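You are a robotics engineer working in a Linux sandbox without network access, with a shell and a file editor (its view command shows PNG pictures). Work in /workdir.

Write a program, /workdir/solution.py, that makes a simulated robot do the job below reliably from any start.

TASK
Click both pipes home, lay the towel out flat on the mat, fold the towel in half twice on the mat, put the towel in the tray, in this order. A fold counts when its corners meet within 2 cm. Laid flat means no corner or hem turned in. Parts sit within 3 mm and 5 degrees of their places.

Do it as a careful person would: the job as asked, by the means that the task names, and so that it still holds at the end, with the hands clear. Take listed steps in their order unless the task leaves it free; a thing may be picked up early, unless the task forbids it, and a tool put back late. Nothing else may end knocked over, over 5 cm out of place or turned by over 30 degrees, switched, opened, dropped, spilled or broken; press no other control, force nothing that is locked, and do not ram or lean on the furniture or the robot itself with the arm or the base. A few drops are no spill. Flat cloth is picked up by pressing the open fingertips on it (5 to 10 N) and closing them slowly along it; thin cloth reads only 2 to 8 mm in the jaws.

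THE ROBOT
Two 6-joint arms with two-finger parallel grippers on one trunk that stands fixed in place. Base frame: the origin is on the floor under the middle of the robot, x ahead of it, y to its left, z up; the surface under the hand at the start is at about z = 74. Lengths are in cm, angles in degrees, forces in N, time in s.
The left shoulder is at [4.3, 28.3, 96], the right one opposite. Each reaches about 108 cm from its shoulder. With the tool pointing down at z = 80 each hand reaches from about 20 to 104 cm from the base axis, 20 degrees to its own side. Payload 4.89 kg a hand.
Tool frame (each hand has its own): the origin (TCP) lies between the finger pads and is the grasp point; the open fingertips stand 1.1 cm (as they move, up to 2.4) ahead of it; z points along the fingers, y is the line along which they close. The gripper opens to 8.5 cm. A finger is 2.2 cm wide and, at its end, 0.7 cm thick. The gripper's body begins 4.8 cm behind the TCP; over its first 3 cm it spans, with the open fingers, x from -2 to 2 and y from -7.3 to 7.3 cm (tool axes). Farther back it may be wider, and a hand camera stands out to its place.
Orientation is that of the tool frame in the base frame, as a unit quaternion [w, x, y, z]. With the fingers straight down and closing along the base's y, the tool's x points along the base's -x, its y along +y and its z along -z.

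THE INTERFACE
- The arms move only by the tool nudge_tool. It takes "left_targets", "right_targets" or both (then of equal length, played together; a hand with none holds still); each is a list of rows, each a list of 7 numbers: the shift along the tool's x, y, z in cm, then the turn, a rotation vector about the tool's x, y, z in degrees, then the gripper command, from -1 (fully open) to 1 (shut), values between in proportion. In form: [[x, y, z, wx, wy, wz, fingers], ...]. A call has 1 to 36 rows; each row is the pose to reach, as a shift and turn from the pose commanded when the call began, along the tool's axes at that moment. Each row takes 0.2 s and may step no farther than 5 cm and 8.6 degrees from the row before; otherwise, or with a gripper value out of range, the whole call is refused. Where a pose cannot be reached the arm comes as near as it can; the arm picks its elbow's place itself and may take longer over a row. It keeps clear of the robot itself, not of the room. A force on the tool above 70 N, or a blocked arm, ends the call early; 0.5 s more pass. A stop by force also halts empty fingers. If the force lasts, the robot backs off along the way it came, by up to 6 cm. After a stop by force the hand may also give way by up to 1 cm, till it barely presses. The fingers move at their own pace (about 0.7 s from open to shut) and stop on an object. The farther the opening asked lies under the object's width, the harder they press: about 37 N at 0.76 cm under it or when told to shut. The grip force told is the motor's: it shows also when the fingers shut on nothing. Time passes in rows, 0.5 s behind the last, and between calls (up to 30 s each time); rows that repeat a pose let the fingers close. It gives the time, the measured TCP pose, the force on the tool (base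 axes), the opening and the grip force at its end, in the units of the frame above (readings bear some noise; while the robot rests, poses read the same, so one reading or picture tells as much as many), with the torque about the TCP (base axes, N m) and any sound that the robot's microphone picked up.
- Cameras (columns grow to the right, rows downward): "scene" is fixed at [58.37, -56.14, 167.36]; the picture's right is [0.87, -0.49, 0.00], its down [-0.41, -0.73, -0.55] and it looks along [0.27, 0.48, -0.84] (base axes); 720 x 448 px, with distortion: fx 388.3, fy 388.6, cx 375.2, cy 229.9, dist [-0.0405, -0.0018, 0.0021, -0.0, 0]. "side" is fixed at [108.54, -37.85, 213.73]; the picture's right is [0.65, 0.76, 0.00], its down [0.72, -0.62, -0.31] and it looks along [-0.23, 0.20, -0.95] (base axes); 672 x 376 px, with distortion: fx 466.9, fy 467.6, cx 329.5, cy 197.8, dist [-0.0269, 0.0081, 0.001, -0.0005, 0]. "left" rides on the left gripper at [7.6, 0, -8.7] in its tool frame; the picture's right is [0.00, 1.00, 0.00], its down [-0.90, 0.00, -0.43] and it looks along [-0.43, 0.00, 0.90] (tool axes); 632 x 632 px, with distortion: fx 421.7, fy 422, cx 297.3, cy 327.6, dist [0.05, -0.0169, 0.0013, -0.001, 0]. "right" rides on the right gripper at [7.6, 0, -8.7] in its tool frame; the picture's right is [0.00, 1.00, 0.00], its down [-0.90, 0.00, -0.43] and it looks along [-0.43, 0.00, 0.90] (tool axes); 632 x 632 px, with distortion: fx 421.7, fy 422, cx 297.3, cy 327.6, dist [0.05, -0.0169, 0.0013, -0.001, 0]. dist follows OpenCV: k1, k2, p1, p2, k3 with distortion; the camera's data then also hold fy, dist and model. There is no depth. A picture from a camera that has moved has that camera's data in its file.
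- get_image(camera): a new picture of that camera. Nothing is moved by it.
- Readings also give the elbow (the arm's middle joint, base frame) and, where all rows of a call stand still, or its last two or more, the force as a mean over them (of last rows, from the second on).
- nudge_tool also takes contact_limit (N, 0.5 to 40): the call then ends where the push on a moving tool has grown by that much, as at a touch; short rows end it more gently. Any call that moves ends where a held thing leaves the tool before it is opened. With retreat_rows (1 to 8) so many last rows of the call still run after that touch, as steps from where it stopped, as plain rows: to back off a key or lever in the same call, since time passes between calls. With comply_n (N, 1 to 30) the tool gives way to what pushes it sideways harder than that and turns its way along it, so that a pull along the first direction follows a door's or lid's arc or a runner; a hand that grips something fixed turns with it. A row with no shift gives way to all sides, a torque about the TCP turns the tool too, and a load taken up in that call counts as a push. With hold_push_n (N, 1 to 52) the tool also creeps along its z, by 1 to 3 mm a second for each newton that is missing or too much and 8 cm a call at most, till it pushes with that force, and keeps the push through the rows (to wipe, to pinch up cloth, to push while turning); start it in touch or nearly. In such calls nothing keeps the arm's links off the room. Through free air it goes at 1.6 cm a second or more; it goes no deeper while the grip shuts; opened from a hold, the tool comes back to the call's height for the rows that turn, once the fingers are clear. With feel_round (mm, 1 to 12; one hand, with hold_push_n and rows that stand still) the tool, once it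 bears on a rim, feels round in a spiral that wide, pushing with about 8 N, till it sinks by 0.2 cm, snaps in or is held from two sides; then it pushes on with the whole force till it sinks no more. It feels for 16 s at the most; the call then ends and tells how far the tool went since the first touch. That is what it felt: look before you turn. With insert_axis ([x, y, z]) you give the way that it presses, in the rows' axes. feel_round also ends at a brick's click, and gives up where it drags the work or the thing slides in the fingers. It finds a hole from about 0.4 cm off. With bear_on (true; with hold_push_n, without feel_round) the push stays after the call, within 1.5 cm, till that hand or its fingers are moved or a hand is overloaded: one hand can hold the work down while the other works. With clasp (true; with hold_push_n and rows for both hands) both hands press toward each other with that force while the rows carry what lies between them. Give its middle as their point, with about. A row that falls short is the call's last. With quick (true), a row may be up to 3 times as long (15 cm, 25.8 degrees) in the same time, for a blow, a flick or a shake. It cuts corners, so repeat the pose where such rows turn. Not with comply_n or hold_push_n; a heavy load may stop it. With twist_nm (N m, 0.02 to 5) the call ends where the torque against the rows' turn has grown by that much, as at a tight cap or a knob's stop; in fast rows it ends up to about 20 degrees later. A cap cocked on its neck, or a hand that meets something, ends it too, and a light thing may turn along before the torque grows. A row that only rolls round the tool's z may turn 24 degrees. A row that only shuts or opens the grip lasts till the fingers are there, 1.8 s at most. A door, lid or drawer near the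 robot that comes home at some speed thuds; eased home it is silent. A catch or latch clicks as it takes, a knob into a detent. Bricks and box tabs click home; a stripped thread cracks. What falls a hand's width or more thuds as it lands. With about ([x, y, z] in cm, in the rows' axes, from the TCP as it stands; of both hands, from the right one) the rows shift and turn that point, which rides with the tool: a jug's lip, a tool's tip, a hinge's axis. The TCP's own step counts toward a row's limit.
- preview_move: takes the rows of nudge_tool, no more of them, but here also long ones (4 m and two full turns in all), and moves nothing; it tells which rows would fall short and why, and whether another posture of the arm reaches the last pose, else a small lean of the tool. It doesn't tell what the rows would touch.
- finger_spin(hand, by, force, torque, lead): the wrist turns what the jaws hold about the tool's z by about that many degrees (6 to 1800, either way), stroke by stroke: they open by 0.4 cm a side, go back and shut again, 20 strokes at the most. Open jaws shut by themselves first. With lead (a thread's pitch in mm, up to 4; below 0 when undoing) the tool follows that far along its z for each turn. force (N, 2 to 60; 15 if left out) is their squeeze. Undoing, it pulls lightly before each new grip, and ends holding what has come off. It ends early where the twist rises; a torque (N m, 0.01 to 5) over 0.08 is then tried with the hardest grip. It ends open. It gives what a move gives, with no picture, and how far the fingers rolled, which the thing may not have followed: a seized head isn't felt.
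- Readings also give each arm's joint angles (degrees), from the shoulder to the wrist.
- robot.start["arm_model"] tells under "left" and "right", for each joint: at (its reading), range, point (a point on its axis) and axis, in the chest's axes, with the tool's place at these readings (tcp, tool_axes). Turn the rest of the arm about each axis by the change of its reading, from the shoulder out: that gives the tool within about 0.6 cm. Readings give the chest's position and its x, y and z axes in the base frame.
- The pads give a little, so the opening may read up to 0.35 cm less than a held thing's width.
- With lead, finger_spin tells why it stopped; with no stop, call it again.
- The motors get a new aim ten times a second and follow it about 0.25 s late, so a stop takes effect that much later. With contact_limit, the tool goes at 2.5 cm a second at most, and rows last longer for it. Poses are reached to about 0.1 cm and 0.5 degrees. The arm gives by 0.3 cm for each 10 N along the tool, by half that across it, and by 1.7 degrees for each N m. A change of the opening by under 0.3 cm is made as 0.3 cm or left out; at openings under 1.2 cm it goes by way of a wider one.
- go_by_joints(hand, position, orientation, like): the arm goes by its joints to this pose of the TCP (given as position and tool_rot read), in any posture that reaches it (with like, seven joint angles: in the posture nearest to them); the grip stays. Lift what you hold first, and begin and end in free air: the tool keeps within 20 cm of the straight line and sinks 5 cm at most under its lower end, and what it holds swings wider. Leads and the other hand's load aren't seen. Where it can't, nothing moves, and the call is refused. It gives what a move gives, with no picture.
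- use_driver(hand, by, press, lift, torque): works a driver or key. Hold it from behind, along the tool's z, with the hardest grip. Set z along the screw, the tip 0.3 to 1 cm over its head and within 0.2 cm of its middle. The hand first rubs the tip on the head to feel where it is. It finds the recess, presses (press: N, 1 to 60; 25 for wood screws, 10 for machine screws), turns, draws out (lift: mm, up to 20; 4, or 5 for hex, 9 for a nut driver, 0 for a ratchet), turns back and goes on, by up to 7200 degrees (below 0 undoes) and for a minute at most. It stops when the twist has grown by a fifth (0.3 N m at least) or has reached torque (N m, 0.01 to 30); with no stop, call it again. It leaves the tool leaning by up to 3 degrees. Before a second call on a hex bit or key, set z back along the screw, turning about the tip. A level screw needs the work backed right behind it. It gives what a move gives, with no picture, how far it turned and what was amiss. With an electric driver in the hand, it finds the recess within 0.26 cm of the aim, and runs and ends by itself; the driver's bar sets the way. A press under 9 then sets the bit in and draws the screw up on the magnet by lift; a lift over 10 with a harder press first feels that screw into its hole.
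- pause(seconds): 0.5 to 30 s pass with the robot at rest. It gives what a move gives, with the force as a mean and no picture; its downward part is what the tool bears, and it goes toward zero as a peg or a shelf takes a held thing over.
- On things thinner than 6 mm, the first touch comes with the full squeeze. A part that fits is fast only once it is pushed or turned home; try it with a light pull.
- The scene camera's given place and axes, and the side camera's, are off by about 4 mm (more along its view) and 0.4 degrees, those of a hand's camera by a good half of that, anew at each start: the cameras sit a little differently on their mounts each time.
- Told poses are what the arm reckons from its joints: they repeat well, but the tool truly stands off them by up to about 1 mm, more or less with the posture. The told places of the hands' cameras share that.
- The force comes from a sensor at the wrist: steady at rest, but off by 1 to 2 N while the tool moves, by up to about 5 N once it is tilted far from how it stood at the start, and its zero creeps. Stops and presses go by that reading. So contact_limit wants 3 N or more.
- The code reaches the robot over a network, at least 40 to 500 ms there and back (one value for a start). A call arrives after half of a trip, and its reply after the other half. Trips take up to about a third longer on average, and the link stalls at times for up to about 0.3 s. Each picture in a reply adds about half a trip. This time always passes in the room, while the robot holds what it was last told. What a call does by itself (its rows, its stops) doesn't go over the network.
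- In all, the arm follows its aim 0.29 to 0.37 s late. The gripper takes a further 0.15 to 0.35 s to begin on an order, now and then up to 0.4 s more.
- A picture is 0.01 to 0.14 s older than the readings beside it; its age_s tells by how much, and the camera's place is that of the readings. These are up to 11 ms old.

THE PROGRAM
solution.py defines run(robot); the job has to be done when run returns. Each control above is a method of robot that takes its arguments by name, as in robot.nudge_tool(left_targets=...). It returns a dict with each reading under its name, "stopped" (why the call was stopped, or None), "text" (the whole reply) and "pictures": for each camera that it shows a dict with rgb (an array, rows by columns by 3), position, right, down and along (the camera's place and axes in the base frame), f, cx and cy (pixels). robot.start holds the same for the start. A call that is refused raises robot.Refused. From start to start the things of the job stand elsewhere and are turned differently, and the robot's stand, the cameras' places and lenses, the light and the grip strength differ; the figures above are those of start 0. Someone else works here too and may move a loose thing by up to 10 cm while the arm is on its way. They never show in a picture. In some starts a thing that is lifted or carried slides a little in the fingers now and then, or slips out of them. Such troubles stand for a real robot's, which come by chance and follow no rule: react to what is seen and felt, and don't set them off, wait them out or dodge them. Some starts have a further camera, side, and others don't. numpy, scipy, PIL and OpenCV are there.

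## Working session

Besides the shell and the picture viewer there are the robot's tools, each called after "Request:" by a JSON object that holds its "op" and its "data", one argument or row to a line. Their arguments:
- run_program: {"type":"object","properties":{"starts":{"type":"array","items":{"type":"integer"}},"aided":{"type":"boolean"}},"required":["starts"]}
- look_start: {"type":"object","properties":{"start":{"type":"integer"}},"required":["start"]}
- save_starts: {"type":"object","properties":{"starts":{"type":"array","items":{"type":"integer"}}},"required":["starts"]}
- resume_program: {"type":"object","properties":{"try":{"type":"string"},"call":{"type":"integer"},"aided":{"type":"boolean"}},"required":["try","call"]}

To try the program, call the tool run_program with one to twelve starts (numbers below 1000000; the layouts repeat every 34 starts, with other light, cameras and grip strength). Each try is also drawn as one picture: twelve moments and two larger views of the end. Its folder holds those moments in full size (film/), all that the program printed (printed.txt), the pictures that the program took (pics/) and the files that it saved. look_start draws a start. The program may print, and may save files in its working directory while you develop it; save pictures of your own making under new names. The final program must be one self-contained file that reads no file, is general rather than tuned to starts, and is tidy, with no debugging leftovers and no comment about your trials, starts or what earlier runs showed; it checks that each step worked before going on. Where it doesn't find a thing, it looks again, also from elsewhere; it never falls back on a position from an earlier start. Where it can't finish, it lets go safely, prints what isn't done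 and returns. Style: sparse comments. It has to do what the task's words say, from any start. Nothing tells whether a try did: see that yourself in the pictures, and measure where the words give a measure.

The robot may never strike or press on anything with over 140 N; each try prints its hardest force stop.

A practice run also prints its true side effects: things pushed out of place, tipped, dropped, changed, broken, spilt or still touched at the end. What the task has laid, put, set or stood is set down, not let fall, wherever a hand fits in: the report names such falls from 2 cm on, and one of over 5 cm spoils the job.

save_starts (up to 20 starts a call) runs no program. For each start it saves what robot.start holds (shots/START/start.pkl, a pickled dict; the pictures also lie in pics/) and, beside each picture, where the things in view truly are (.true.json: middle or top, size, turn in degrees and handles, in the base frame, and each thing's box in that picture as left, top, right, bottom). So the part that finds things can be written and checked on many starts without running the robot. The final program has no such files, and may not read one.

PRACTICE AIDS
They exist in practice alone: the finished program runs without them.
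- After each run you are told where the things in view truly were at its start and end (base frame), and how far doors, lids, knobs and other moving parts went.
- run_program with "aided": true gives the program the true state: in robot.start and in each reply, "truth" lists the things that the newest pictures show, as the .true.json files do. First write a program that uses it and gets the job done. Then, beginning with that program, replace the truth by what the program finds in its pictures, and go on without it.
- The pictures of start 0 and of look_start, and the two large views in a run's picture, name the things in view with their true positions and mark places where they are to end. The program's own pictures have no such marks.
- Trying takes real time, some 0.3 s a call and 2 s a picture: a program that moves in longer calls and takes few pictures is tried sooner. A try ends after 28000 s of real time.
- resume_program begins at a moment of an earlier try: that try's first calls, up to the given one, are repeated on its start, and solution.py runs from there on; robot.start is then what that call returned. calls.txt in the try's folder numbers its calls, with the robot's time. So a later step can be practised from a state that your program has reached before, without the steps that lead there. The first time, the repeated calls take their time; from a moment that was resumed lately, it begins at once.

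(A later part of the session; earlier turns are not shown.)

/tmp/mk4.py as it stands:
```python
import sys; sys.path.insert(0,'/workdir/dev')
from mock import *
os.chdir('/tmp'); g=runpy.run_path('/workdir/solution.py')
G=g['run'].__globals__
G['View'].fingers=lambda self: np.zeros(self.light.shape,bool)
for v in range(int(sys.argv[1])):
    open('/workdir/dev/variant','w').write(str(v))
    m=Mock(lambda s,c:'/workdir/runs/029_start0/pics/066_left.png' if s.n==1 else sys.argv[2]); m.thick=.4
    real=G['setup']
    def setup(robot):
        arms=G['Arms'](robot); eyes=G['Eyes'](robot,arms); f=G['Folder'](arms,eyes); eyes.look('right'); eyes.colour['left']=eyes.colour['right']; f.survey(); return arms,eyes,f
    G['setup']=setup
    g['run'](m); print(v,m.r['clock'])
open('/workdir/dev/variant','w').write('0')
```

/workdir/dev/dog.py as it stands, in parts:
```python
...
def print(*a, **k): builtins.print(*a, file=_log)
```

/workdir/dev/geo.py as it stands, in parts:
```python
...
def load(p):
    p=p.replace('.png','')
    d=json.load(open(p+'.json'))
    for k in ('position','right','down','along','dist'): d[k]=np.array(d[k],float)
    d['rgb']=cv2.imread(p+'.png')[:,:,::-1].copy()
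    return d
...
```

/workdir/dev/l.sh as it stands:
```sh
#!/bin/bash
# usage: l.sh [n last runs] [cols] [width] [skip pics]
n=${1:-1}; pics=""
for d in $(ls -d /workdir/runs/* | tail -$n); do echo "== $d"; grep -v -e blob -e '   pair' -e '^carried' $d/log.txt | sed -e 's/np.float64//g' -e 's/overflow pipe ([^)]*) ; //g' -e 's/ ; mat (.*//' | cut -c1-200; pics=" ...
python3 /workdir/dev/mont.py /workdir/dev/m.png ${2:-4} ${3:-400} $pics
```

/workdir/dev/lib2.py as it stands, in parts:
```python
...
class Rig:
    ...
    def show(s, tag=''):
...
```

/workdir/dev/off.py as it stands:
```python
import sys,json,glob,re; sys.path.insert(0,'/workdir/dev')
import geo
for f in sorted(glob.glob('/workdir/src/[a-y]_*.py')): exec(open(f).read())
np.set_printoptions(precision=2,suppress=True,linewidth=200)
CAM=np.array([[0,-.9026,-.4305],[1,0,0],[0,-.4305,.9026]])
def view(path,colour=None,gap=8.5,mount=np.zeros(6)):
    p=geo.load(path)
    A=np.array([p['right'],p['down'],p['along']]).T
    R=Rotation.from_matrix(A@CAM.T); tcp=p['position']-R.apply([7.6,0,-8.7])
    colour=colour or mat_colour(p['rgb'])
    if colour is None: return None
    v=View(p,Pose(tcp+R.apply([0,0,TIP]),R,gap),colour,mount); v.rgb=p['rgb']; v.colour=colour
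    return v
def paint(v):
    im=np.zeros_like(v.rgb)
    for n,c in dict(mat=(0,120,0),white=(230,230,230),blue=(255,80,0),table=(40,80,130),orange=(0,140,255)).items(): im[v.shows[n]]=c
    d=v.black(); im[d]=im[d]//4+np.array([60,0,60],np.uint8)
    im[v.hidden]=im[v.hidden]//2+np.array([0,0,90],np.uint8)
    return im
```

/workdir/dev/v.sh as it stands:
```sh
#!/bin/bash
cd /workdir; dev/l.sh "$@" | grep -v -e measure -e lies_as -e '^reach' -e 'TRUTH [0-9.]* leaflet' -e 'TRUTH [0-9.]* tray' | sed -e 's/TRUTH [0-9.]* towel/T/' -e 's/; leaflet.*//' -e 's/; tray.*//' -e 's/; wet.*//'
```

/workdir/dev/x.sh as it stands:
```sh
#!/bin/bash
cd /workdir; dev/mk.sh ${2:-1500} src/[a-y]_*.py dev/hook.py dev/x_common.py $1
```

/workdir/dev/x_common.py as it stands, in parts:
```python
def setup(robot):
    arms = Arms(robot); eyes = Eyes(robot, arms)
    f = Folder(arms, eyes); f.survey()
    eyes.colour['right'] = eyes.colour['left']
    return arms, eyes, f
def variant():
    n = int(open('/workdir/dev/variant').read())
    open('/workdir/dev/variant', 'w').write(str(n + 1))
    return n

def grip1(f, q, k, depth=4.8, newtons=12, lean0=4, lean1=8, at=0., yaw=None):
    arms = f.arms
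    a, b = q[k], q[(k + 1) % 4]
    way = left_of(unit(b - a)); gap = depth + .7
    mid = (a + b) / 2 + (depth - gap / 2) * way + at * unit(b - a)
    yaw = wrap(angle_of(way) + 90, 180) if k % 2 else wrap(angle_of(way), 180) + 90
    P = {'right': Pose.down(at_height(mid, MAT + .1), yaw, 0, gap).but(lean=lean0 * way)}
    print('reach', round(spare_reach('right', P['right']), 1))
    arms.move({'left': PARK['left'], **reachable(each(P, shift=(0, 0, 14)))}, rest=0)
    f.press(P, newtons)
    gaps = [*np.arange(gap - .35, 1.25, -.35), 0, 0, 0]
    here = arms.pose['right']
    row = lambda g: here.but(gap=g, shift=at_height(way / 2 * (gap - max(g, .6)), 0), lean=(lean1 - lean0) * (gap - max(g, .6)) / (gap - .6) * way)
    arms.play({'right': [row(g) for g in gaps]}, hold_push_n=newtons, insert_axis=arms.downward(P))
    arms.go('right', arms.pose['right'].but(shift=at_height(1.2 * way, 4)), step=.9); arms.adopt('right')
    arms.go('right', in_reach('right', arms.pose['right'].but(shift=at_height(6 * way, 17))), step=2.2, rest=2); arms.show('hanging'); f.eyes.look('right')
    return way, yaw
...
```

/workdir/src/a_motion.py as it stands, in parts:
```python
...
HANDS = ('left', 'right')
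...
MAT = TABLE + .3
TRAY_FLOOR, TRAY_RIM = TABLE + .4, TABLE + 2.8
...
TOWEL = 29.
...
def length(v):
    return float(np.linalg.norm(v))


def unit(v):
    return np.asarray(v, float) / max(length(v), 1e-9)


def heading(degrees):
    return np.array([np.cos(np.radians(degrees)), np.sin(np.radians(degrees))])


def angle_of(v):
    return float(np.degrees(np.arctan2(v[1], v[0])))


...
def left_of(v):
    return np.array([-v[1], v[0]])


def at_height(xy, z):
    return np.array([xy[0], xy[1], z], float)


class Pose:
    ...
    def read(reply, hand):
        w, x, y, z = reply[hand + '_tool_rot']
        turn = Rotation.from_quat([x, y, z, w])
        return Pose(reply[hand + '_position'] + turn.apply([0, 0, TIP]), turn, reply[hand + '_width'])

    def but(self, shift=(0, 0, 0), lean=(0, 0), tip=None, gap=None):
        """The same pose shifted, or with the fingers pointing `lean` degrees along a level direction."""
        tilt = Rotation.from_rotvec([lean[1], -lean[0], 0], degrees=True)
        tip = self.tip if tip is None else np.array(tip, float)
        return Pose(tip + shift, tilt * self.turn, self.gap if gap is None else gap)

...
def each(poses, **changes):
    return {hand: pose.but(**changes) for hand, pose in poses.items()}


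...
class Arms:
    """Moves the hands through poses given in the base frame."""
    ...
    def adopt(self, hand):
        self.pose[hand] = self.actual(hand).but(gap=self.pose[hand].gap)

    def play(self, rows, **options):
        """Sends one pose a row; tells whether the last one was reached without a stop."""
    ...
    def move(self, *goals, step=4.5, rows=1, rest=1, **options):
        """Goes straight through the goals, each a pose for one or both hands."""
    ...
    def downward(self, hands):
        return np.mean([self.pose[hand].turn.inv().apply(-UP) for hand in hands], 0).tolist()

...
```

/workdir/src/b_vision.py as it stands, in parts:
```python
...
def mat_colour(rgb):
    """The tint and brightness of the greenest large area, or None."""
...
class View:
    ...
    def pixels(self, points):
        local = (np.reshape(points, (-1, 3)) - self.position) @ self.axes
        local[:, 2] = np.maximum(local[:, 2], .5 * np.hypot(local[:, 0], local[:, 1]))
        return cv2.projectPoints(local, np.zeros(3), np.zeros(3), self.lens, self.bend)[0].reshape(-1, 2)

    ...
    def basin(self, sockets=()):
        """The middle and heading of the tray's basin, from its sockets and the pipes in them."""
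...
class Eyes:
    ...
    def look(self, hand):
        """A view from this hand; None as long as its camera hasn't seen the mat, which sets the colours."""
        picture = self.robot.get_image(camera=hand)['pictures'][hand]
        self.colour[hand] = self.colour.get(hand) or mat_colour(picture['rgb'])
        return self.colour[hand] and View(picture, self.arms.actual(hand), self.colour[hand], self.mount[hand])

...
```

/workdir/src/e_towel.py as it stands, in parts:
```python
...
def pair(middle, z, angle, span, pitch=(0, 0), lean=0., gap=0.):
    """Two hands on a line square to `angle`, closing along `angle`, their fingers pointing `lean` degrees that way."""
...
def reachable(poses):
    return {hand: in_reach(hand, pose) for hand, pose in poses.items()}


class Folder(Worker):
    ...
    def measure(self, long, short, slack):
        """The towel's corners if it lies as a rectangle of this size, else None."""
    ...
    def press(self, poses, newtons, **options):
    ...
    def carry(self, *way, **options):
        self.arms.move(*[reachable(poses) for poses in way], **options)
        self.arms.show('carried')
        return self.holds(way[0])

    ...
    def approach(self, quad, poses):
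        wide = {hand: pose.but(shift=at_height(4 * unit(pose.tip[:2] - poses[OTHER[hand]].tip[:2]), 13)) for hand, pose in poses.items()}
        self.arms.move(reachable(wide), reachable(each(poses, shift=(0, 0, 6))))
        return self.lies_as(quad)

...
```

View /workdir/dev/m.png

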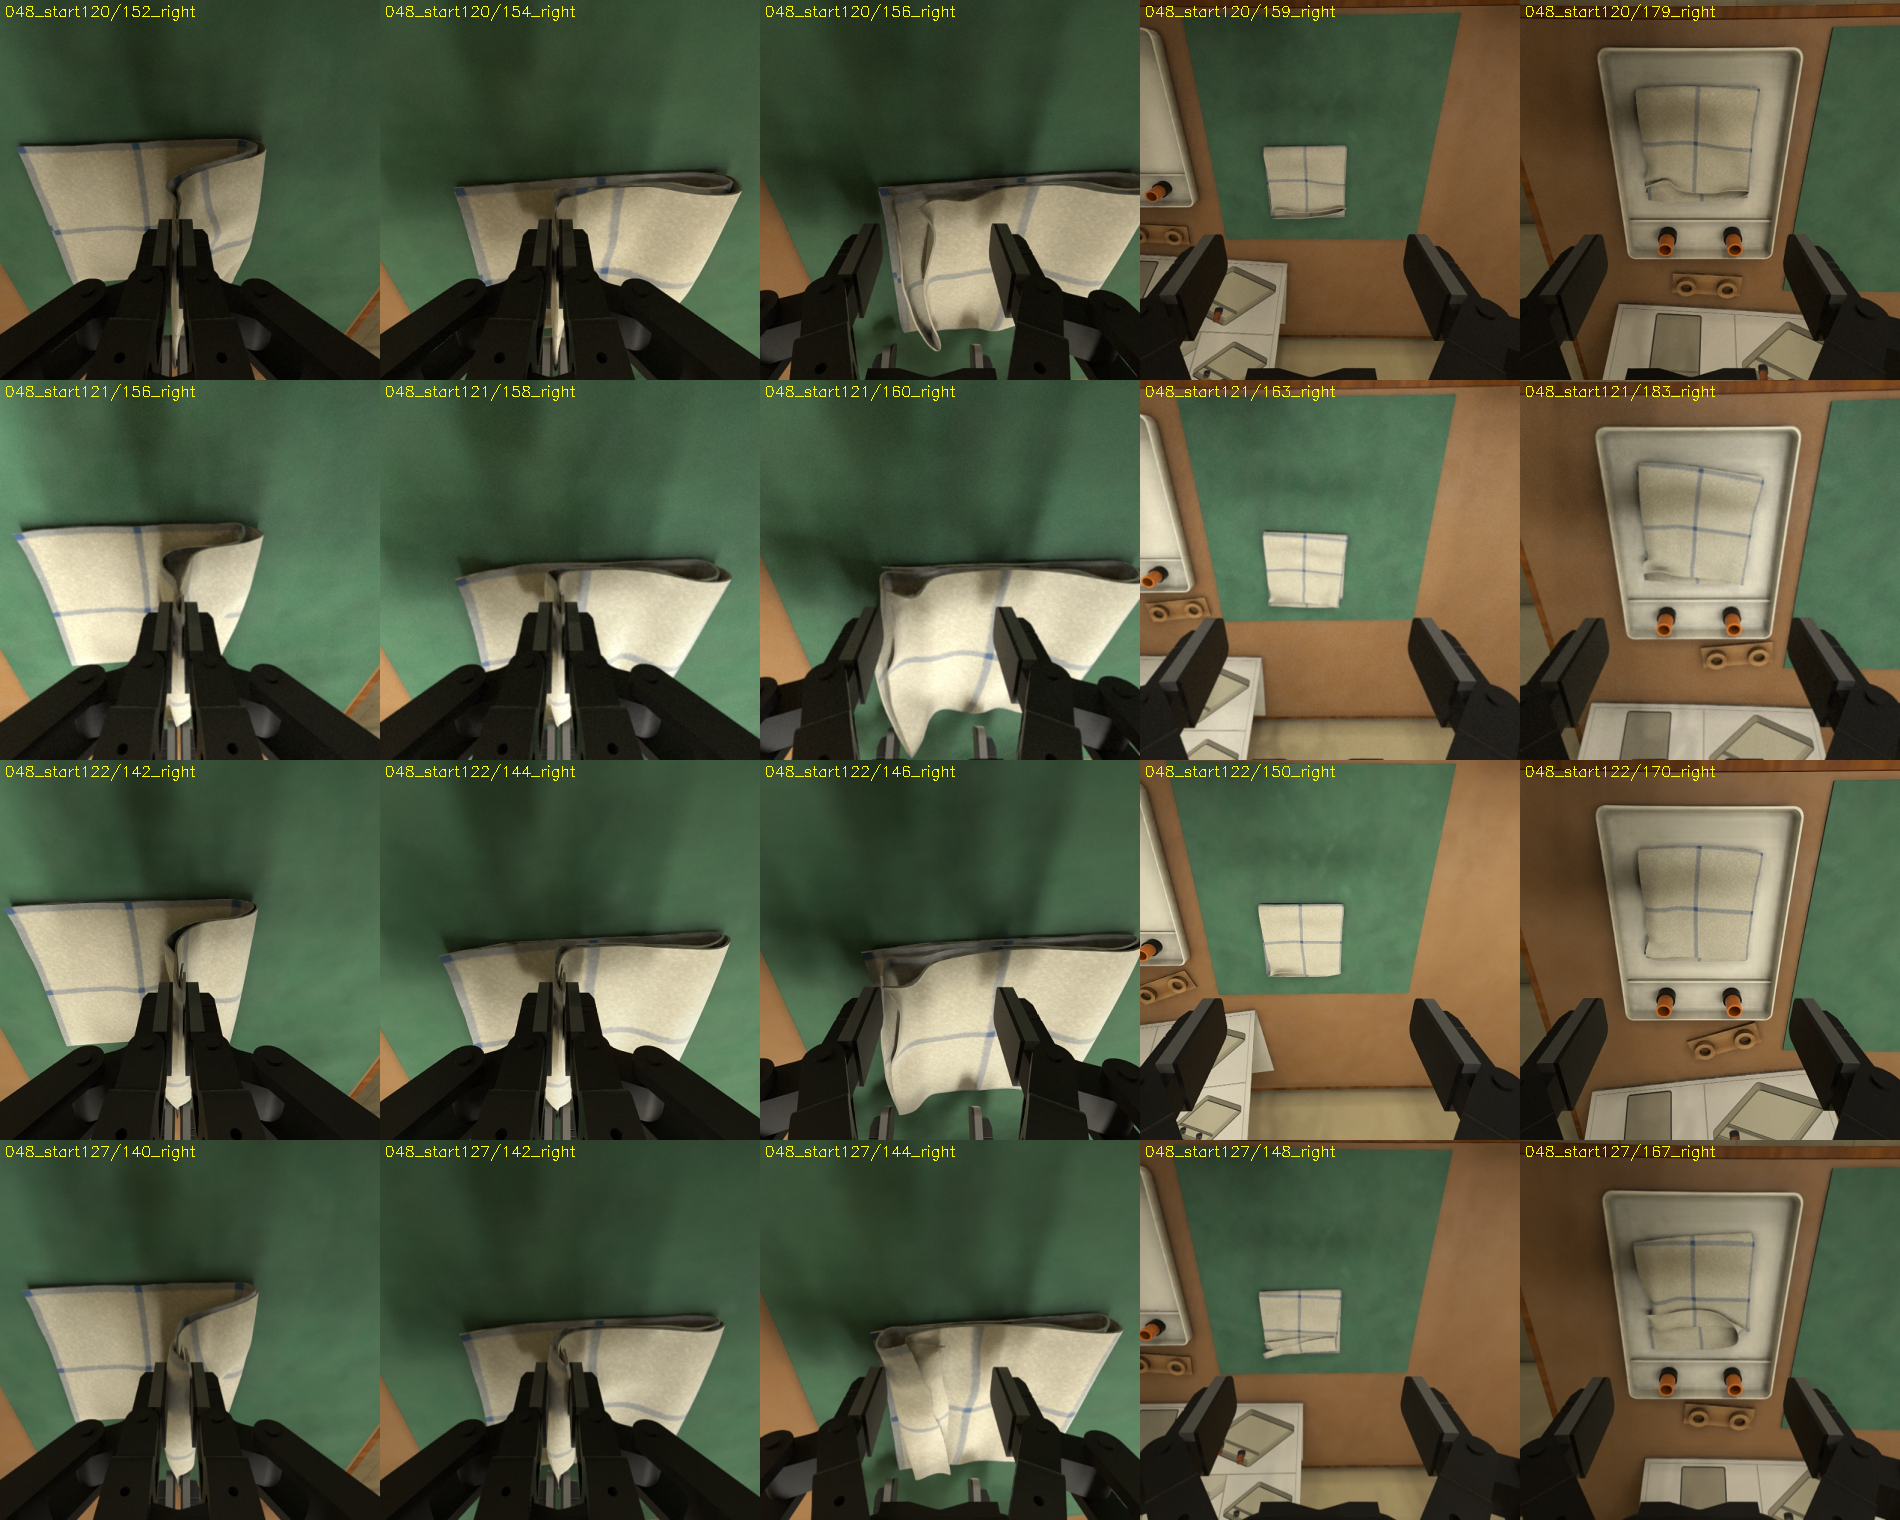

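```bash
cd /workdir && cat > dev/at.py <<'EOF'
"""at.py run start: calls at which the towel was measured"""
import sys,re
d=f'/workdir/runs/{sys.argv[1]}_start{sys.argv[2]}'
calls=[l.split() for l in open(d+'/calls.txt') if l[0].isdigit()]
t=0
for l in open(d+'/log.txt'):
    m=re.search(r'TRUTH ([\d.]+)',l)
    if m: t=float(m.group(1))
    if l.startswith('measure'):
        c=[c for c in calls if float(c[1])<=t+.01][-1]; print(sys.argv[2],'call',c[0],'area',l.split('area')[1].strip(),end='; ')
print()
EOF
for s in 120 121 126 127; do python3 dev/at.py 048 $s; done
python3 - <<'EOF'
s=open('/workdir/dev/x_common.py').read()
s=s[:s.index('def grip1')]+'''
def fold2(f, q, depth, newtons, lean0, lean1, back, wipe, pitch=(25, 0), lift=(2.8, 3.5), z=2):
    arms = f.arms; D = dict(zip(HANDS, depth))
    near, far = q[:2].mean(0), q[2:].mean(0)
    way, first, last = unit(far - near), angle_of(q[0] - q[1]) - 90, angle_of(q[3] - q[2]) - 90
    u = heading(first); G = {h: D[h] + .7 for h in HANDS}
    P = {h: p.but(shift=at_height((D[h] - G[h] / 2) * u, 0), gap=G[h]) for h, p in pair(near, MAT + .1, first, length(q[0] - q[1]) - 4.4, pitch, lean0).items()}
    f.approach(q, P); f.press(P, newtons)
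    n = int(np.ceil((max(G.values()) - 1.25) / .35))
    def row(h, i):
        g = G[h] + (1.3 - G[h]) * i / n if i <= n else 0
        shut = G[h] - max(g, .6)
        return arms.pose[h].but(gap=g, shift=at_height(u / 2 * shut, 0), lean=(lean1 - lean0) * shut / (G[h] - .6) * u)
    arms.play({h: [row(h, i) for i in range(1, n + 4)] for h in P}, hold_push_n=newtons, insert_axis=arms.downward(P))
    arms.move({h: arms.pose[h].but(shift=at_height(lift[0] * way, lift[1]), gap=0) for h in P}, step=.9)
    for h in P: arms.adopt(h)
    arms.show('lifted'); f.eyes.look('right')
    span = (arms.pose['left'].tip - arms.pose['right'].tip)[:2] @ left_of(u); mid = (near + far) / 2; d = min(depth)
    def at(c, rise, angle, pit, lean, k, gap=0):
        return {h: p.but(shift=at_height(k * (D[h] - d) * way, -(D[h] - d) * (1 - abs(k)))) for h, p in pair(c, MAT + rise, angle, span, pit, lean, gap).items()}
    L = length(far - near) / 2 - d; end = far - (d + back) * way
    f.carry(at(mid - .42 * L * way, .7 * L, first, pitch, 5, .6), at(mid + .1 * L * way, .86 * L, angle_of(way), (27, 5), 0, 0),
            at(mid + .55 * L * way, .66 * L, last, (28, 10), -4, -.6), at(end - 1.2 * way, 4.5, last, (28, 10), -6, -1), at(end, z, last, (28, 10), -6, -1), step=1.8)
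    arms.move({h: p.but(gap=G[h], shift=at_height((G[h] / 2 - .3) * way, 0)) for h, p in arms.pose.items()}, rows=4, rest=2); f.eyes.look('right')
    if wipe:
        arms.move(reachable({h: p.but(shift=at_height(.5 * way, wipe - z)) for h, p in arms.pose.items()}),
                  reachable({h: p.but(shift=at_height((D[h] + .5) * way, wipe - z)) for h, p in arms.pose.items()}), step=.6, rest=0)
    arms.move(*[reachable(each(arms.pose, shift=at_height(a * way, r))) for a, r in ((.5, 2.5), (-2, 9))], step=1.5, rest=0)
    f.eyes.look('right')
'''
open('/workdir/dev/x_common.py','w').write(s)
EOF
cat > dev/x1.py <<'EOF'
def run(robot):
    v = variant()
    arms, eyes, f = setup(robot)
    q = f.measure(TOWEL, TOWEL/2, 2)
    V = [((2.3, 4.6), 10, 4, 8, .3, 1.1), ((2.3, 2.3), 9, 6, 12, .0, 0), ((4.6, 4.6), 10, 3, 7, .3, 1.1)][v % 3]
    print('VARIANT', V)
    fold2(f, q, *V)
EOF
sed -i "s/    eyes.colour\['right'\] = eyes.colour\['left'\]/    f.survey()/" dev/x_common.py
dev/x.sh dev/x1.py; python3 /tmp/mk4.py 3 /workdir/runs/030_start0/pics/087_left.png
```

```text
120 call 43 area 279; 120 call 82 area 827; 120 call 91 area 847; 120 call 100 area 861; 120 call 100 area 861; 120 call 113 area 431; 120 call 126 area 212; 
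121 call 45 area 276; 121 call 84 area 839; 121 call 93 area 848; 121 call 102 area 855; 121 call 102 area 855; 121 call 116 area 437; 121 call 132 area 226; 
126 call 41 area 278; 126 call 80 area 824; 126 call 89 area 845; 126 call 89 area 845; 126 call 103 area 428; 126 call 119 area 208; 
127 call 40 area 272; 127 call 79 area 824; 127 call 88 area 843; 127 call 88 area 843; 127 call 102 area 426; 127 call 118 area 194; 
0 27.5
1 23.4
2 26.9
```

```bash
cd /workdir && python3 - <<'EOF'
s=open('/workdir/dev/x_common.py').read()
s=s.replace("def setup(robot):\n    arms = Arms(robot); eyes = Eyes(robot, arms)\n","""def setup(robot, name=None):
    arms = Arms(robot); eyes = Eyes(robot, arms)
    for l in open(f'/workdir/runs/{name}/log.txt') if name else []:
        if l.startswith('mount'): eyes.mount['right'] = np.array(l.split('[')[1].split(']')[0].split(), float)
""")
open('/workdir/dev/x_common.py','w').write(s)
EOF
sed -i "s/setup(robot)/setup(robot, ['048_start121', '048_start127'][v \/\/ 3])/" dev/x1.py; sed -i 's/def setup(robot):/def setup(robot,name=None):/' /tmp/mk4.py; head -8 dev/x_common.py; dev/x.sh dev/x1.py; python3 /tmp/mk4.py 3 /workdir/runs/030_start0/pics/087_left.png
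```

```text
def setup(robot, name=None):
    arms = Arms(robot); eyes = Eyes(robot, arms)
    for l in open(f'/workdir/runs/{name}/log.txt') if name else []:
        if l.startswith('mount'): eyes.mount['right'] = np.array(l.split('[')[1].split(']')[0].split(), float)
    f = Folder(arms, eyes); f.survey()
    f.survey()
    return arms, eyes, f
def variant():
0 27.5
1 23.4
2 26.9
```

Request:
{"op": "resume_program", "data": {
  "try": "048_start121",
  "call": 116,
  "aided": true
}}

```text
start 121: the program ran to its end; ended at 263 s after 18 calls; force stops 0; side effects: none; picture: runs/049_start121/film.png
truly, at the start (base frame, cm): overflow pipe middle [94.8, -23.2, 76.6], turned -174.0 degrees; overflow pipe middle [95.6, -30.2, 76.6], turned -174.0 degrees; towel middle [77.6, 34.7, 75.7], its own corners [[74.4, 43.0, 74.1], [81.9, 38.4, 74.1], [79.9, 20.9, 74.5], [66.4, 36.3, 74.2]], 32% lying open; mat top [79.0, 1.7, 74.3], turned -90.0 degrees; wet tray top [73.1, -32.8, 74.4], turned -90.0 degrees
truly, at the end (base frame, cm): overflow pipe middle [87.0, -28.0, 76.4], turned -174.0 degrees; overflow pipe middle [86.9, -38.0, 76.4], turned -174.0 degrees; towel middle [85.8, -1.2, 74.7], its own corners [[93.4, -7.9, 75.1], [92.6, -8.3, 74.7], [92.5, -8.2, 75.7], [93.2, -7.6, 74.6]], 26% lying open; mat top [79.0, 1.7, 74.3], turned -90.0 degrees; wet tray top [73.1, -32.9, 74.4], turned -90.0 degrees; pipe holder middle [95.2, -26.7, 74.8], turned -84.0 degrees; tray middle [75.9, -33.0, 75.4], turned -90.0 degrees; leaflet middle [116.8, -32.7, 87.3], turned -93.0 degrees
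```

Request:
{"op": "resume_program", "data": {
  "try": "048_start121",
  "call": 116,
  "aided": true
}}

```text
start 121: the program ran to its end; ended at 259 s after 17 calls; force stops 0; side effects: none; picture: runs/050_start121/film.png
truly, at the start (base frame, cm): overflow pipe middle [94.8, -23.2, 76.6], turned -174.0 degrees; overflow pipe middle [95.6, -30.2, 76.6], turned -174.0 degrees; towel middle [77.6, 34.7, 75.7], its own corners [[74.4, 43.0, 74.1], [81.9, 38.4, 74.1], [79.9, 20.9, 74.5], [66.4, 36.3, 74.2]], 32% lying open; mat top [79.0, 1.7, 74.3], turned -90.0 degrees; wet tray top [73.1, -32.8, 74.4], turned -90.0 degrees
truly, at the end (base frame, cm): overflow pipe middle [87.0, -28.0, 76.4], turned -174.0 degrees; overflow pipe middle [86.9, -38.0, 76.4], turned -174.0 degrees; towel middle [86.1, -1.2, 74.7], its own corners [[94.0, -7.9, 75.2], [93.4, -7.9, 75.2], [92.2, -7.7, 75.3], [93.7, -7.7, 74.7]], 26% lying open; mat top [79.0, 1.7, 74.3], turned -90.0 degrees; wet tray top [73.1, -32.9, 74.4], turned -90.0 degrees; pipe holder middle [95.2, -26.7, 74.8], turned -84.0 degrees; tray middle [75.9, -33.0, 75.4], turned -90.0 degrees; leaflet middle [116.8, -32.7, 87.3], turned -93.0 degrees
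```

Request:
{"op": "resume_program", "data": {
  "try": "048_start121",
  "call": 116,
  "aided": true
}}

```text
start 121: the program ran to its end; ended at 262 s after 18 calls; force stops 0; side effects: none; picture: runs/051_start121/film.png
truly, at the start (base frame, cm): overflow pipe middle [94.8, -23.2, 76.6], turned -174.0 degrees; overflow pipe middle [95.6, -30.2, 76.6], turned -174.0 degrees; towel middle [77.6, 34.7, 75.7], its own corners [[74.4, 43.0, 74.1], [81.9, 38.4, 74.1], [79.9, 20.9, 74.5], [66.4, 36.3, 74.2]], 32% lying open; mat top [79.0, 1.7, 74.3], turned -90.0 degrees; wet tray top [73.1, -32.8, 74.4], turned -90.0 degrees
truly, at the end (base frame, cm): overflow pipe middle [87.0, -28.0, 76.4], turned -174.0 degrees; overflow pipe middle [86.9, -38.0, 76.4], turned -174.0 degrees; towel middle [86.2, -1.0, 74.8], its own corners [[93.0, -7.7, 74.6], [93.5, -8.4, 75.6], [93.3, -7.8, 75.5], [92.7, -7.4, 74.4]], 27% lying open; mat top [79.0, 1.7, 74.3], turned -90.0 degrees; wet tray top [73.1, -32.9, 74.4], turned -90.0 degrees; pipe holder middle [95.2, -26.7, 74.8], turned -84.0 degrees; tray middle [75.9, -33.0, 75.4], turned -90.0 degrees; leaflet middle [116.8, -32.7, 87.3], turned -93.0 degrees
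```

Request:
{"op": "resume_program", "data": {
  "try": "048_start127",
  "call": 102,
  "aided": true
}}

```text
start 127: the program ran to its end; ended at 232 s after 18 calls; force stops 0; side effects: none; picture: runs/052_start127/film.png
truly, at the start (base frame, cm): overflow pipe middle [95.9, -26.1, 76.6], turned 174.0 degrees; overflow pipe middle [95.2, -33.0, 76.6], turned 174.0 degrees; towel middle [77.6, 34.7, 75.7], its own corners [[74.4, 43.0, 74.1], [81.9, 38.4, 74.1], [79.9, 20.9, 74.5], [66.4, 36.3, 74.2]], 32% lying open; mat top [79.0, 1.7, 74.3], turned -90.0 degrees; wet tray top [73.1, -32.8, 74.4], turned -90.0 degrees
truly, at the end (base frame, cm): overflow pipe middle [87.0, -27.8, 76.4], turned 174.0 degrees; overflow pipe middle [87.0, -37.8, 76.4], turned 174.0 degrees; towel middle [87.1, -1.0, 74.8], its own corners [[92.8, -7.2, 74.5], [94.2, -9.3, 76.2], [93.7, -8.5, 75.6], [92.7, -7.0, 74.4]], 29% lying open; mat top [79.0, 1.7, 74.3], turned -90.0 degrees; wet tray top [73.2, -32.8, 74.4], turned -90.0 degrees; pipe holder middle [95.6, -29.6, 74.8], turned -96.0 degrees; leaflet middle [115.8, -22.1, 87.3], turned -91.0 degrees; tray middle [76.0, -32.8, 75.4], turned -90.0 degrees
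```

Request:
{"op": "resume_program", "data": {
  "try": "048_start127",
  "call": 102,
  "aided": true
}}

```text
start 127: the program ran to its end; ended at 228 s after 17 calls; force stops 0; side effects: none; picture: runs/053_start127/film.png
truly, at the start (base frame, cm): overflow pipe middle [95.9, -26.1, 76.6], turned 174.0 degrees; overflow pipe middle [95.2, -33.0, 76.6], turned 174.0 degrees; towel middle [77.6, 34.7, 75.7], its own corners [[74.4, 43.0, 74.1], [81.9, 38.4, 74.1], [79.9, 20.9, 74.5], [66.4, 36.3, 74.2]], 32% lying open; mat top [79.0, 1.7, 74.3], turned -90.0 degrees; wet tray top [73.1, -32.8, 74.4], turned -90.0 degrees
truly, at the end (base frame, cm): overflow pipe middle [87.0, -27.8, 76.4], turned 174.0 degrees; overflow pipe middle [87.0, -37.8, 76.4], turned 174.0 degrees; towel middle [85.6, -0.9, 74.7], its own corners [[93.2, -8.0, 75.3], [92.2, -8.0, 75.2], [91.5, -7.8, 75.2], [93.1, -7.8, 74.9]], 27% lying open; mat top [79.0, 1.7, 74.3], turned -90.0 degrees; wet tray top [73.2, -32.8, 74.4], turned -90.0 degrees; pipe holder middle [95.6, -29.6, 74.8], turned -96.0 degrees; leaflet middle [115.8, -22.1, 87.3], turned -91.0 degrees; tray middle [76.0, -32.8, 75.4], turned -90.0 degrees
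```

Request:
{"op": "resume_program", "data": {
  "try": "048_start127",
  "call": 102,
  "aided": true
}}

```text
start 127: the program ran to its end; ended at 232 s after 18 calls; force stops 0; side effects: none; picture: runs/054_start127/film.png
truly, at the start (base frame, cm): overflow pipe middle [95.9, -26.1, 76.6], turned 174.0 degrees; overflow pipe middle [95.2, -33.0, 76.6], turned 174.0 degrees; towel middle [77.6, 34.7, 75.7], its own corners [[74.4, 43.0, 74.1], [81.9, 38.4, 74.1], [79.9, 20.9, 74.5], [66.4, 36.3, 74.2]], 32% lying open; mat top [79.0, 1.7, 74.3], turned -90.0 degrees; wet tray top [73.1, -32.8, 74.4], turned -90.0 degrees
truly, at the end (base frame, cm): overflow pipe middle [87.0, -27.8, 76.4], turned 174.0 degrees; overflow pipe middle [87.0, -37.8, 76.4], turned 174.0 degrees; towel middle [89.3, -1.0, 74.8], its own corners [[96.2, -8.1, 75.0], [96.4, -7.8, 75.8], [91.3, -7.8, 76.0], [96.1, -7.9, 74.7]], 26% lying open; mat top [79.0, 1.7, 74.3], turned -90.0 degrees; wet tray top [73.2, -32.8, 74.4], turned -90.0 degrees; pipe holder middle [95.6, -29.6, 74.8], turned -96.0 degrees; leaflet middle [115.8, -22.1, 87.3], turned -91.0 degrees; tray middle [76.0, -32.8, 75.4], turned -90.0 degrees
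```

```bash
cd /workdir; dev/v.sh 6 6 320 3 | cut -c1-150
```

```text
== /workdir/runs/049_start121
      T ([[92.8, -8.0, 75.6], [63.8, -7.9, 74.9], [63.6, -7.7, 74.8], [92.6, -7.7, 75.1]], 'top', 75.6, 'D', [29.0, 0.3, 29.0, 0.6, 29.2, 28.8])
VARIANT ((2.3, 4.6), 10, 4, 8, 0.3, 1.1)
lifted t 249.7 | l [67.86, 4.47, 77.86] F[-0.6, -0.5, -0.1] w0.2 | r [70.29, -5.92, 77.56] F[-1.7, -0.5, -0.5] w0.41  
      T ([[92.8, -8.0, 75.5], [69.9, -6.5, 79.7], [70.2, -7.8, 78.2], [92.6, -7.7, 75.1]], 'top', 79.7, 'D', [23.3, 2.0, 22.6, 0.5, 22.8, 23.2])
      T ([[93.2, -7.9, 75.2], [92.2, -8.1, 75.3], [91.4, -8.1, 75.9], [93.0, -7.7, 74.7]], 'top', 76.3, 'D', [1.0, 1.0, 2.0, 0.6, 1.9, 1.1]) 
      T ([[93.4, -7.9, 75.1], [92.6, -8.3, 74.7], [92.5, -8.2, 75.7], [93.2, -7.6, 74.6]], 'top', 76.1, 'D', [1.0, 1.0, 1.4, 0.6, 1.1, 0.9])
== /workdir/runs/050_start121
      T ([[92.8, -8.0, 75.6], [63.8, -7.9, 74.9], [63.6, -7.7, 74.8], [92.6, -7.7, 75.1]], 'top', 75.6, 'D', [29.0, 0.3, 29.0, 0.6, 29.2, 28.8])
VARIANT ((2.3, 2.3), 9, 6, 12, 0.0, 0)
lifted t 248.9 | l [67.86, 4.43, 78.06] F[-1.2, -0.6, -0.2] w0.17 | r [68.15, -6.04, 77.69] F[-0.9, 0.9, -0.5] w0.2  
      T ([[93.6, -8.0, 75.5], [68.0, -7.9, 78.9], [68.1, -7.7, 78.1], [93.4, -7.7, 75.1]], 'top', 78.9, 'D', [25.8, 0.8, 25.5, 0.5, 25.6, 25.7])
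      T ([[94.0, -7.9, 75.2], [93.4, -7.9, 75.2], [92.2, -7.7, 75.3], [93.7, -7.7, 74.7]], 'top', 76.1, 'D', [0.6, 1.2, 1.6, 0.6, 1.8, 0.6]) 
== /workdir/runs/051_start121
      T ([[92.8, -8.0, 75.6], [63.8, -7.9, 74.9], [63.6, -7.7, 74.8], [92.6, -7.7, 75.1]], 'top', 75.6, 'D', [29.0, 0.3, 29.0, 0.6, 29.2, 28.8])
VARIANT ((4.6, 4.6), 10, 3, 7, 0.3, 1.1)
lifted t 249.9 | l [70.02, 4.55, 78.06] F[-0.7, -1.4, -0.5] w0.37 | r [70.37, -5.96, 77.53] F[-1.2, 1.4, -0.5] w0.48  
      T ([[92.5, -7.6, 75.5], [70.1, -7.9, 78.4], [70.3, -7.8, 77.8], [92.3, -7.4, 75.1]], 'top', 79.8, 'D', [22.6, 0.6, 22.2, 0.5, 22.3, 22.4])
      T ([[93.0, -7.6, 74.6], [92.9, -8.3, 76.1], [92.1, -8.0, 76.4], [92.7, -7.4, 74.4]], 'top', 77.1, 'D', [1.7, 0.9, 2.2, 0.4, 2.1, 1.9]) 
      T ([[93.0, -7.7, 74.6], [93.5, -8.4, 75.6], [93.3, -7.8, 75.5], [92.7, -7.4, 74.4]], 'top', 76.4, 'D', [1.3, 0.6, 1.3, 0.5, 1.0, 1.8])
== /workdir/runs/052_start127
      T ([[93.1, -8.0, 75.4], [64.1, -8.0, 74.7], [63.7, -7.9, 74.6], [93.0, -7.8, 75.0]], 'top', 75.4, 'D', [29.0, 0.4, 29.3, 0.5, 29.4, 28.9])
VARIANT ((2.3, 4.6), 10, 4, 8, 0.3, 1.1)
lifted t 220.5 | l [68.61, 4.5, 77.93] F[0.4, -1.7, 1.2] w0.24 | r [70.92, -5.57, 77.52] F[-1.0, 0.8, -1.1] w0.36  
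      T ([[92.7, -7.1, 75.3], [70.9, -7.2, 77.5], [70.8, -6.7, 78.7], [92.6, -6.9, 75.0]], 'top', 79.9, 'D', [21.9, 1.3, 22.1, 0.4, 22.2, 21.8])
      T ([[92.8, -7.2, 74.7], [92.6, -9.2, 76.8], [88.9, -7.7, 76.4], [92.7, -7.0, 74.4]], 'top', 78.8, 'D', [2.9, 4.0, 4.4, 0.4, 4.3, 3.3]) 
      T ([[92.8, -7.2, 74.5], [94.2, -9.3, 76.2], [93.7, -8.5, 75.6], [92.7, -7.0, 74.4]], 'top', 76.3, 'D', [3.0, 1.1, 2.2, 0.2, 1.9, 3.3])
== /workdir/runs/053_start127
      T ([[93.1, -8.0, 75.4], [64.1, -8.0, 74.7], [63.7, -7.9, 74.6], [93.0, -7.8, 75.0]], 'top', 75.4, 'D', [29.0, 0.4, 29.3, 0.5, 29.4, 28.9])
VARIANT ((2.3, 2.3), 9, 6, 12, 0.0, 0)
lifted t 218.9 | l [68.58, 4.63, 78.01] F[-0.1, -0.2, -1.1] w0.16 | r [68.64, -5.67, 77.62] F[-1.1, 0.4, -1.2] w0.16  
      T ([[93.1, -8.0, 75.3], [68.7, -8.0, 78.0], [68.6, -7.7, 77.7], [93.0, -7.8, 75.0]], 'top', 78.3, 'D', [24.5, 0.4, 24.5, 0.4, 24.6, 24.5])
      T ([[93.2, -8.0, 75.3], [92.2, -7.9, 75.2], [91.6, -7.6, 75.2], [93.1, -7.8, 74.9]], 'top', 76.3, 'D', [1.0, 0.7, 1.5, 0.5, 1.7, 1.0]) 
      T ([[93.2, -8.0, 75.3], [92.2, -8.0, 75.2], [91.5, -7.8, 75.2], [93.1, -7.8, 74.9]], 'top', 76.3, 'D', [1.0, 0.7, 1.6, 0.5, 1.7, 1.0])
== /workdir/runs/054_start127
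      T ([[93.1, -8.0, 75.4], [64.1, -8.0, 74.7], [63.7, -7.9, 74.6], [93.0, -7.8, 75.0]], 'top', 75.4, 'D', [29.0, 0.4, 29.3, 0.5, 29.4, 28.9])
VARIANT ((4.6, 4.6), 10, 3, 7, 0.3, 1.1)
lifted t 220.5 | l [70.88, 4.68, 78.06] F[-0.5, -2.6, 0.3] w0.4 | r [70.93, -5.53, 77.45] F[-0.3, 2.3, -1.1] w1.12  
      T ([[93.5, -8.1, 75.3], [70.6, -7.8, 78.2], [70.8, -7.8, 77.4], [93.4, -7.9, 75.0]], 'top', 79.6, 'D', [23.1, 0.8, 22.7, 0.4, 22.8, 23.0])
      T ([[93.7, -8.3, 75.4], [92.9, -8.0, 76.7], [88.3, -7.5, 76.0], [93.6, -8.0, 75.1]], 'top', 77.4, 'D', [1.6, 4.7, 5.4, 0.4, 5.5, 1.7]) 
      T ([[96.2, -8.1, 75.0], [96.4, -7.8, 75.8], [91.3, -7.8, 76.0], [96.1, -7.9, 74.7]], 'top', 77.1, 'D', [0.9, 5.1, 5.0, 0.4, 5.0, 1.1])
```

View /workdir/dev/m.png

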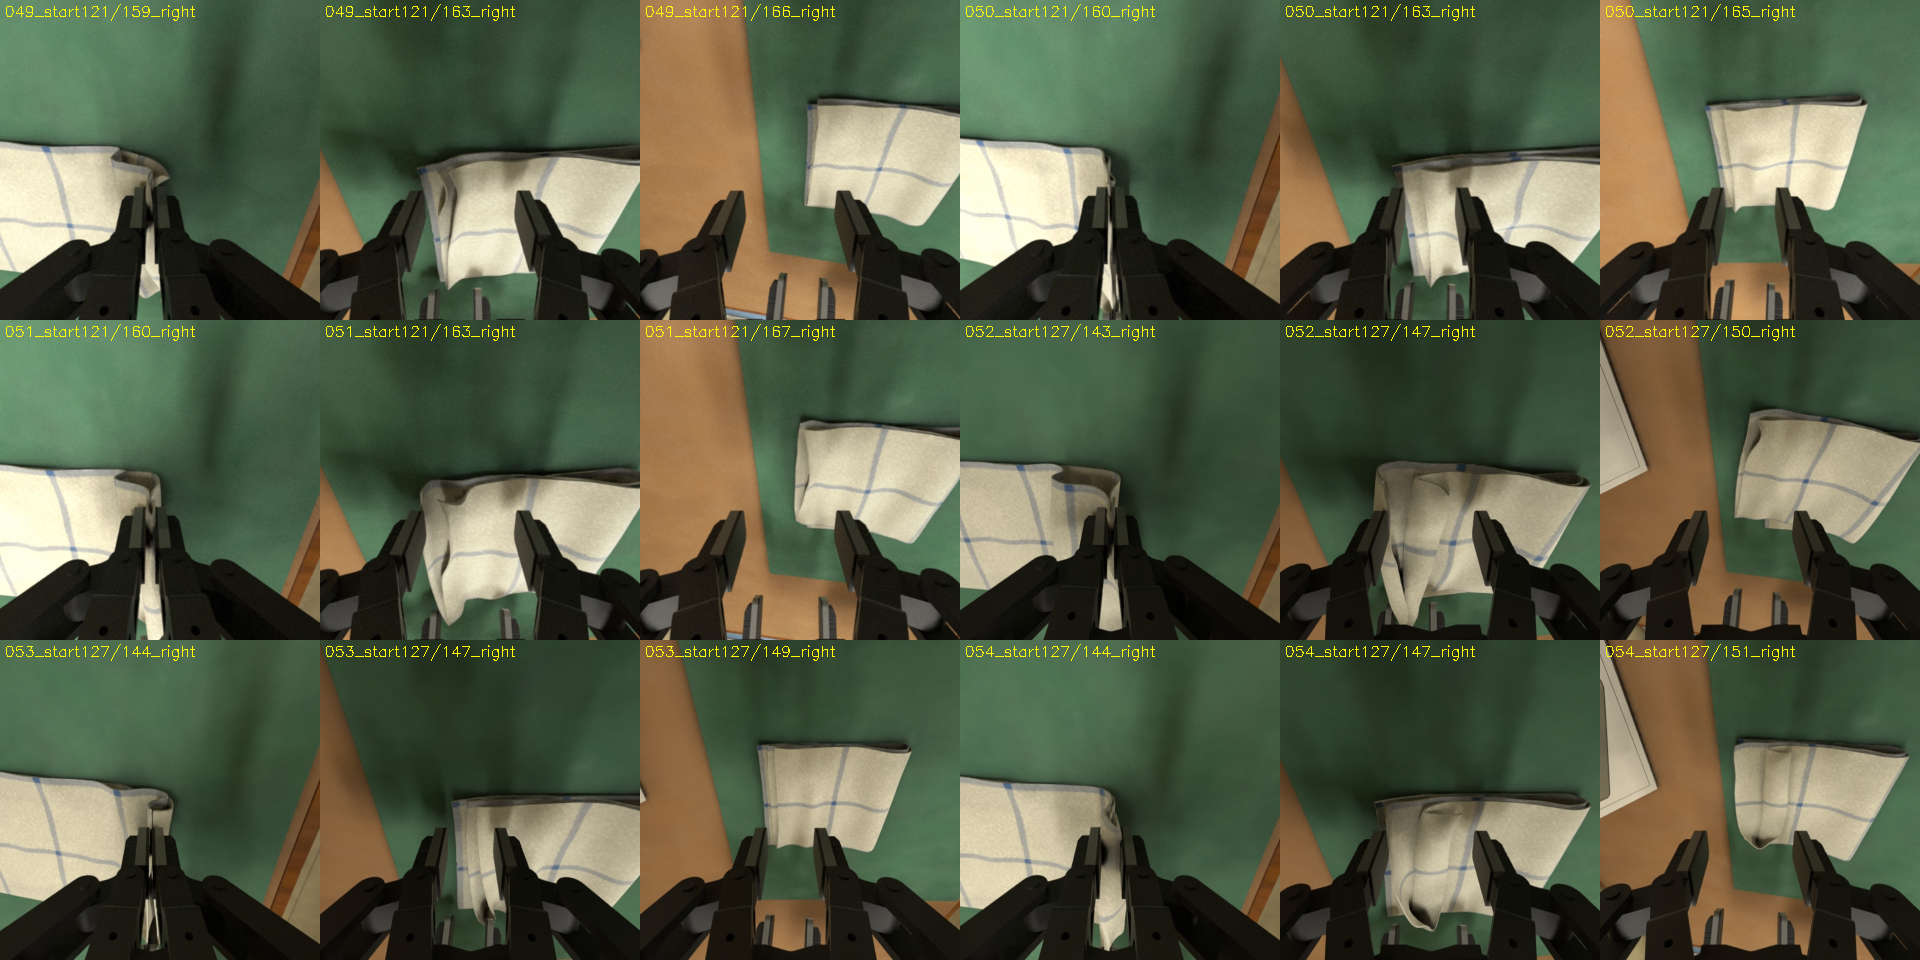

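```bash
cd /workdir && cat > /tmp/t2.py <<'EOF'
import glob,os
os.chdir('/workdir')
exec(open('/workdir/dev/off.py').read())
ims=[]
for d,i in (('048_start125',-2),('048_start121',-2),('048_start125',-3)):
    P=sorted(glob.glob(f'runs/{d}/pics/*right.png'))
    v=view(P[i],mat_colour(geo.load(P[1])['rgb']),.7); basin,ahead=np.array([72.9,-32.7]),heading(0)
    rim = [(basin - 11.1 * ahead + across * left_of(ahead), ahead) for across in range(-9, 10)]
    rim += [(basin + along * ahead + 11 * side * left_of(ahead), -side * left_of(ahead)) for along in range(-9, 4) for side in (1, -1)]
    im=(v.rgb[...,::-1]*.6+paint(v)*.4).astype(np.uint8).copy()
    for dep in (1.5,-1.5):
        for p in v.pixels([at_height(p+dep*w,TRAY_RIM) for p,w in rim]): cv2.circle(im,tuple(map(int,p)),3,(0,0,255),-1)
    ims.append(cv2.resize(im,(450,450))); print(v.basin())
cv2.imwrite('dev/m.png',np.hstack(ims))
EOF
python3 /tmp/t2.py; grep -h basin runs/048_start125/log.txt
```

```text
(array([ 72.8, -32.3]), 0.3824707000867657)
None
None
basin (array([ 72.86809713, -32.63253956]), 1.4841545377980947)
basin (array([ 72.89195002, -32.41771411]), 0.4932348735984861)
basin (array([ 72.88727399, -32.45574147]), 0.5742803632130865)
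basin (array([ 72.88821789, -32.45350352]), 0.5052002555757777)
```

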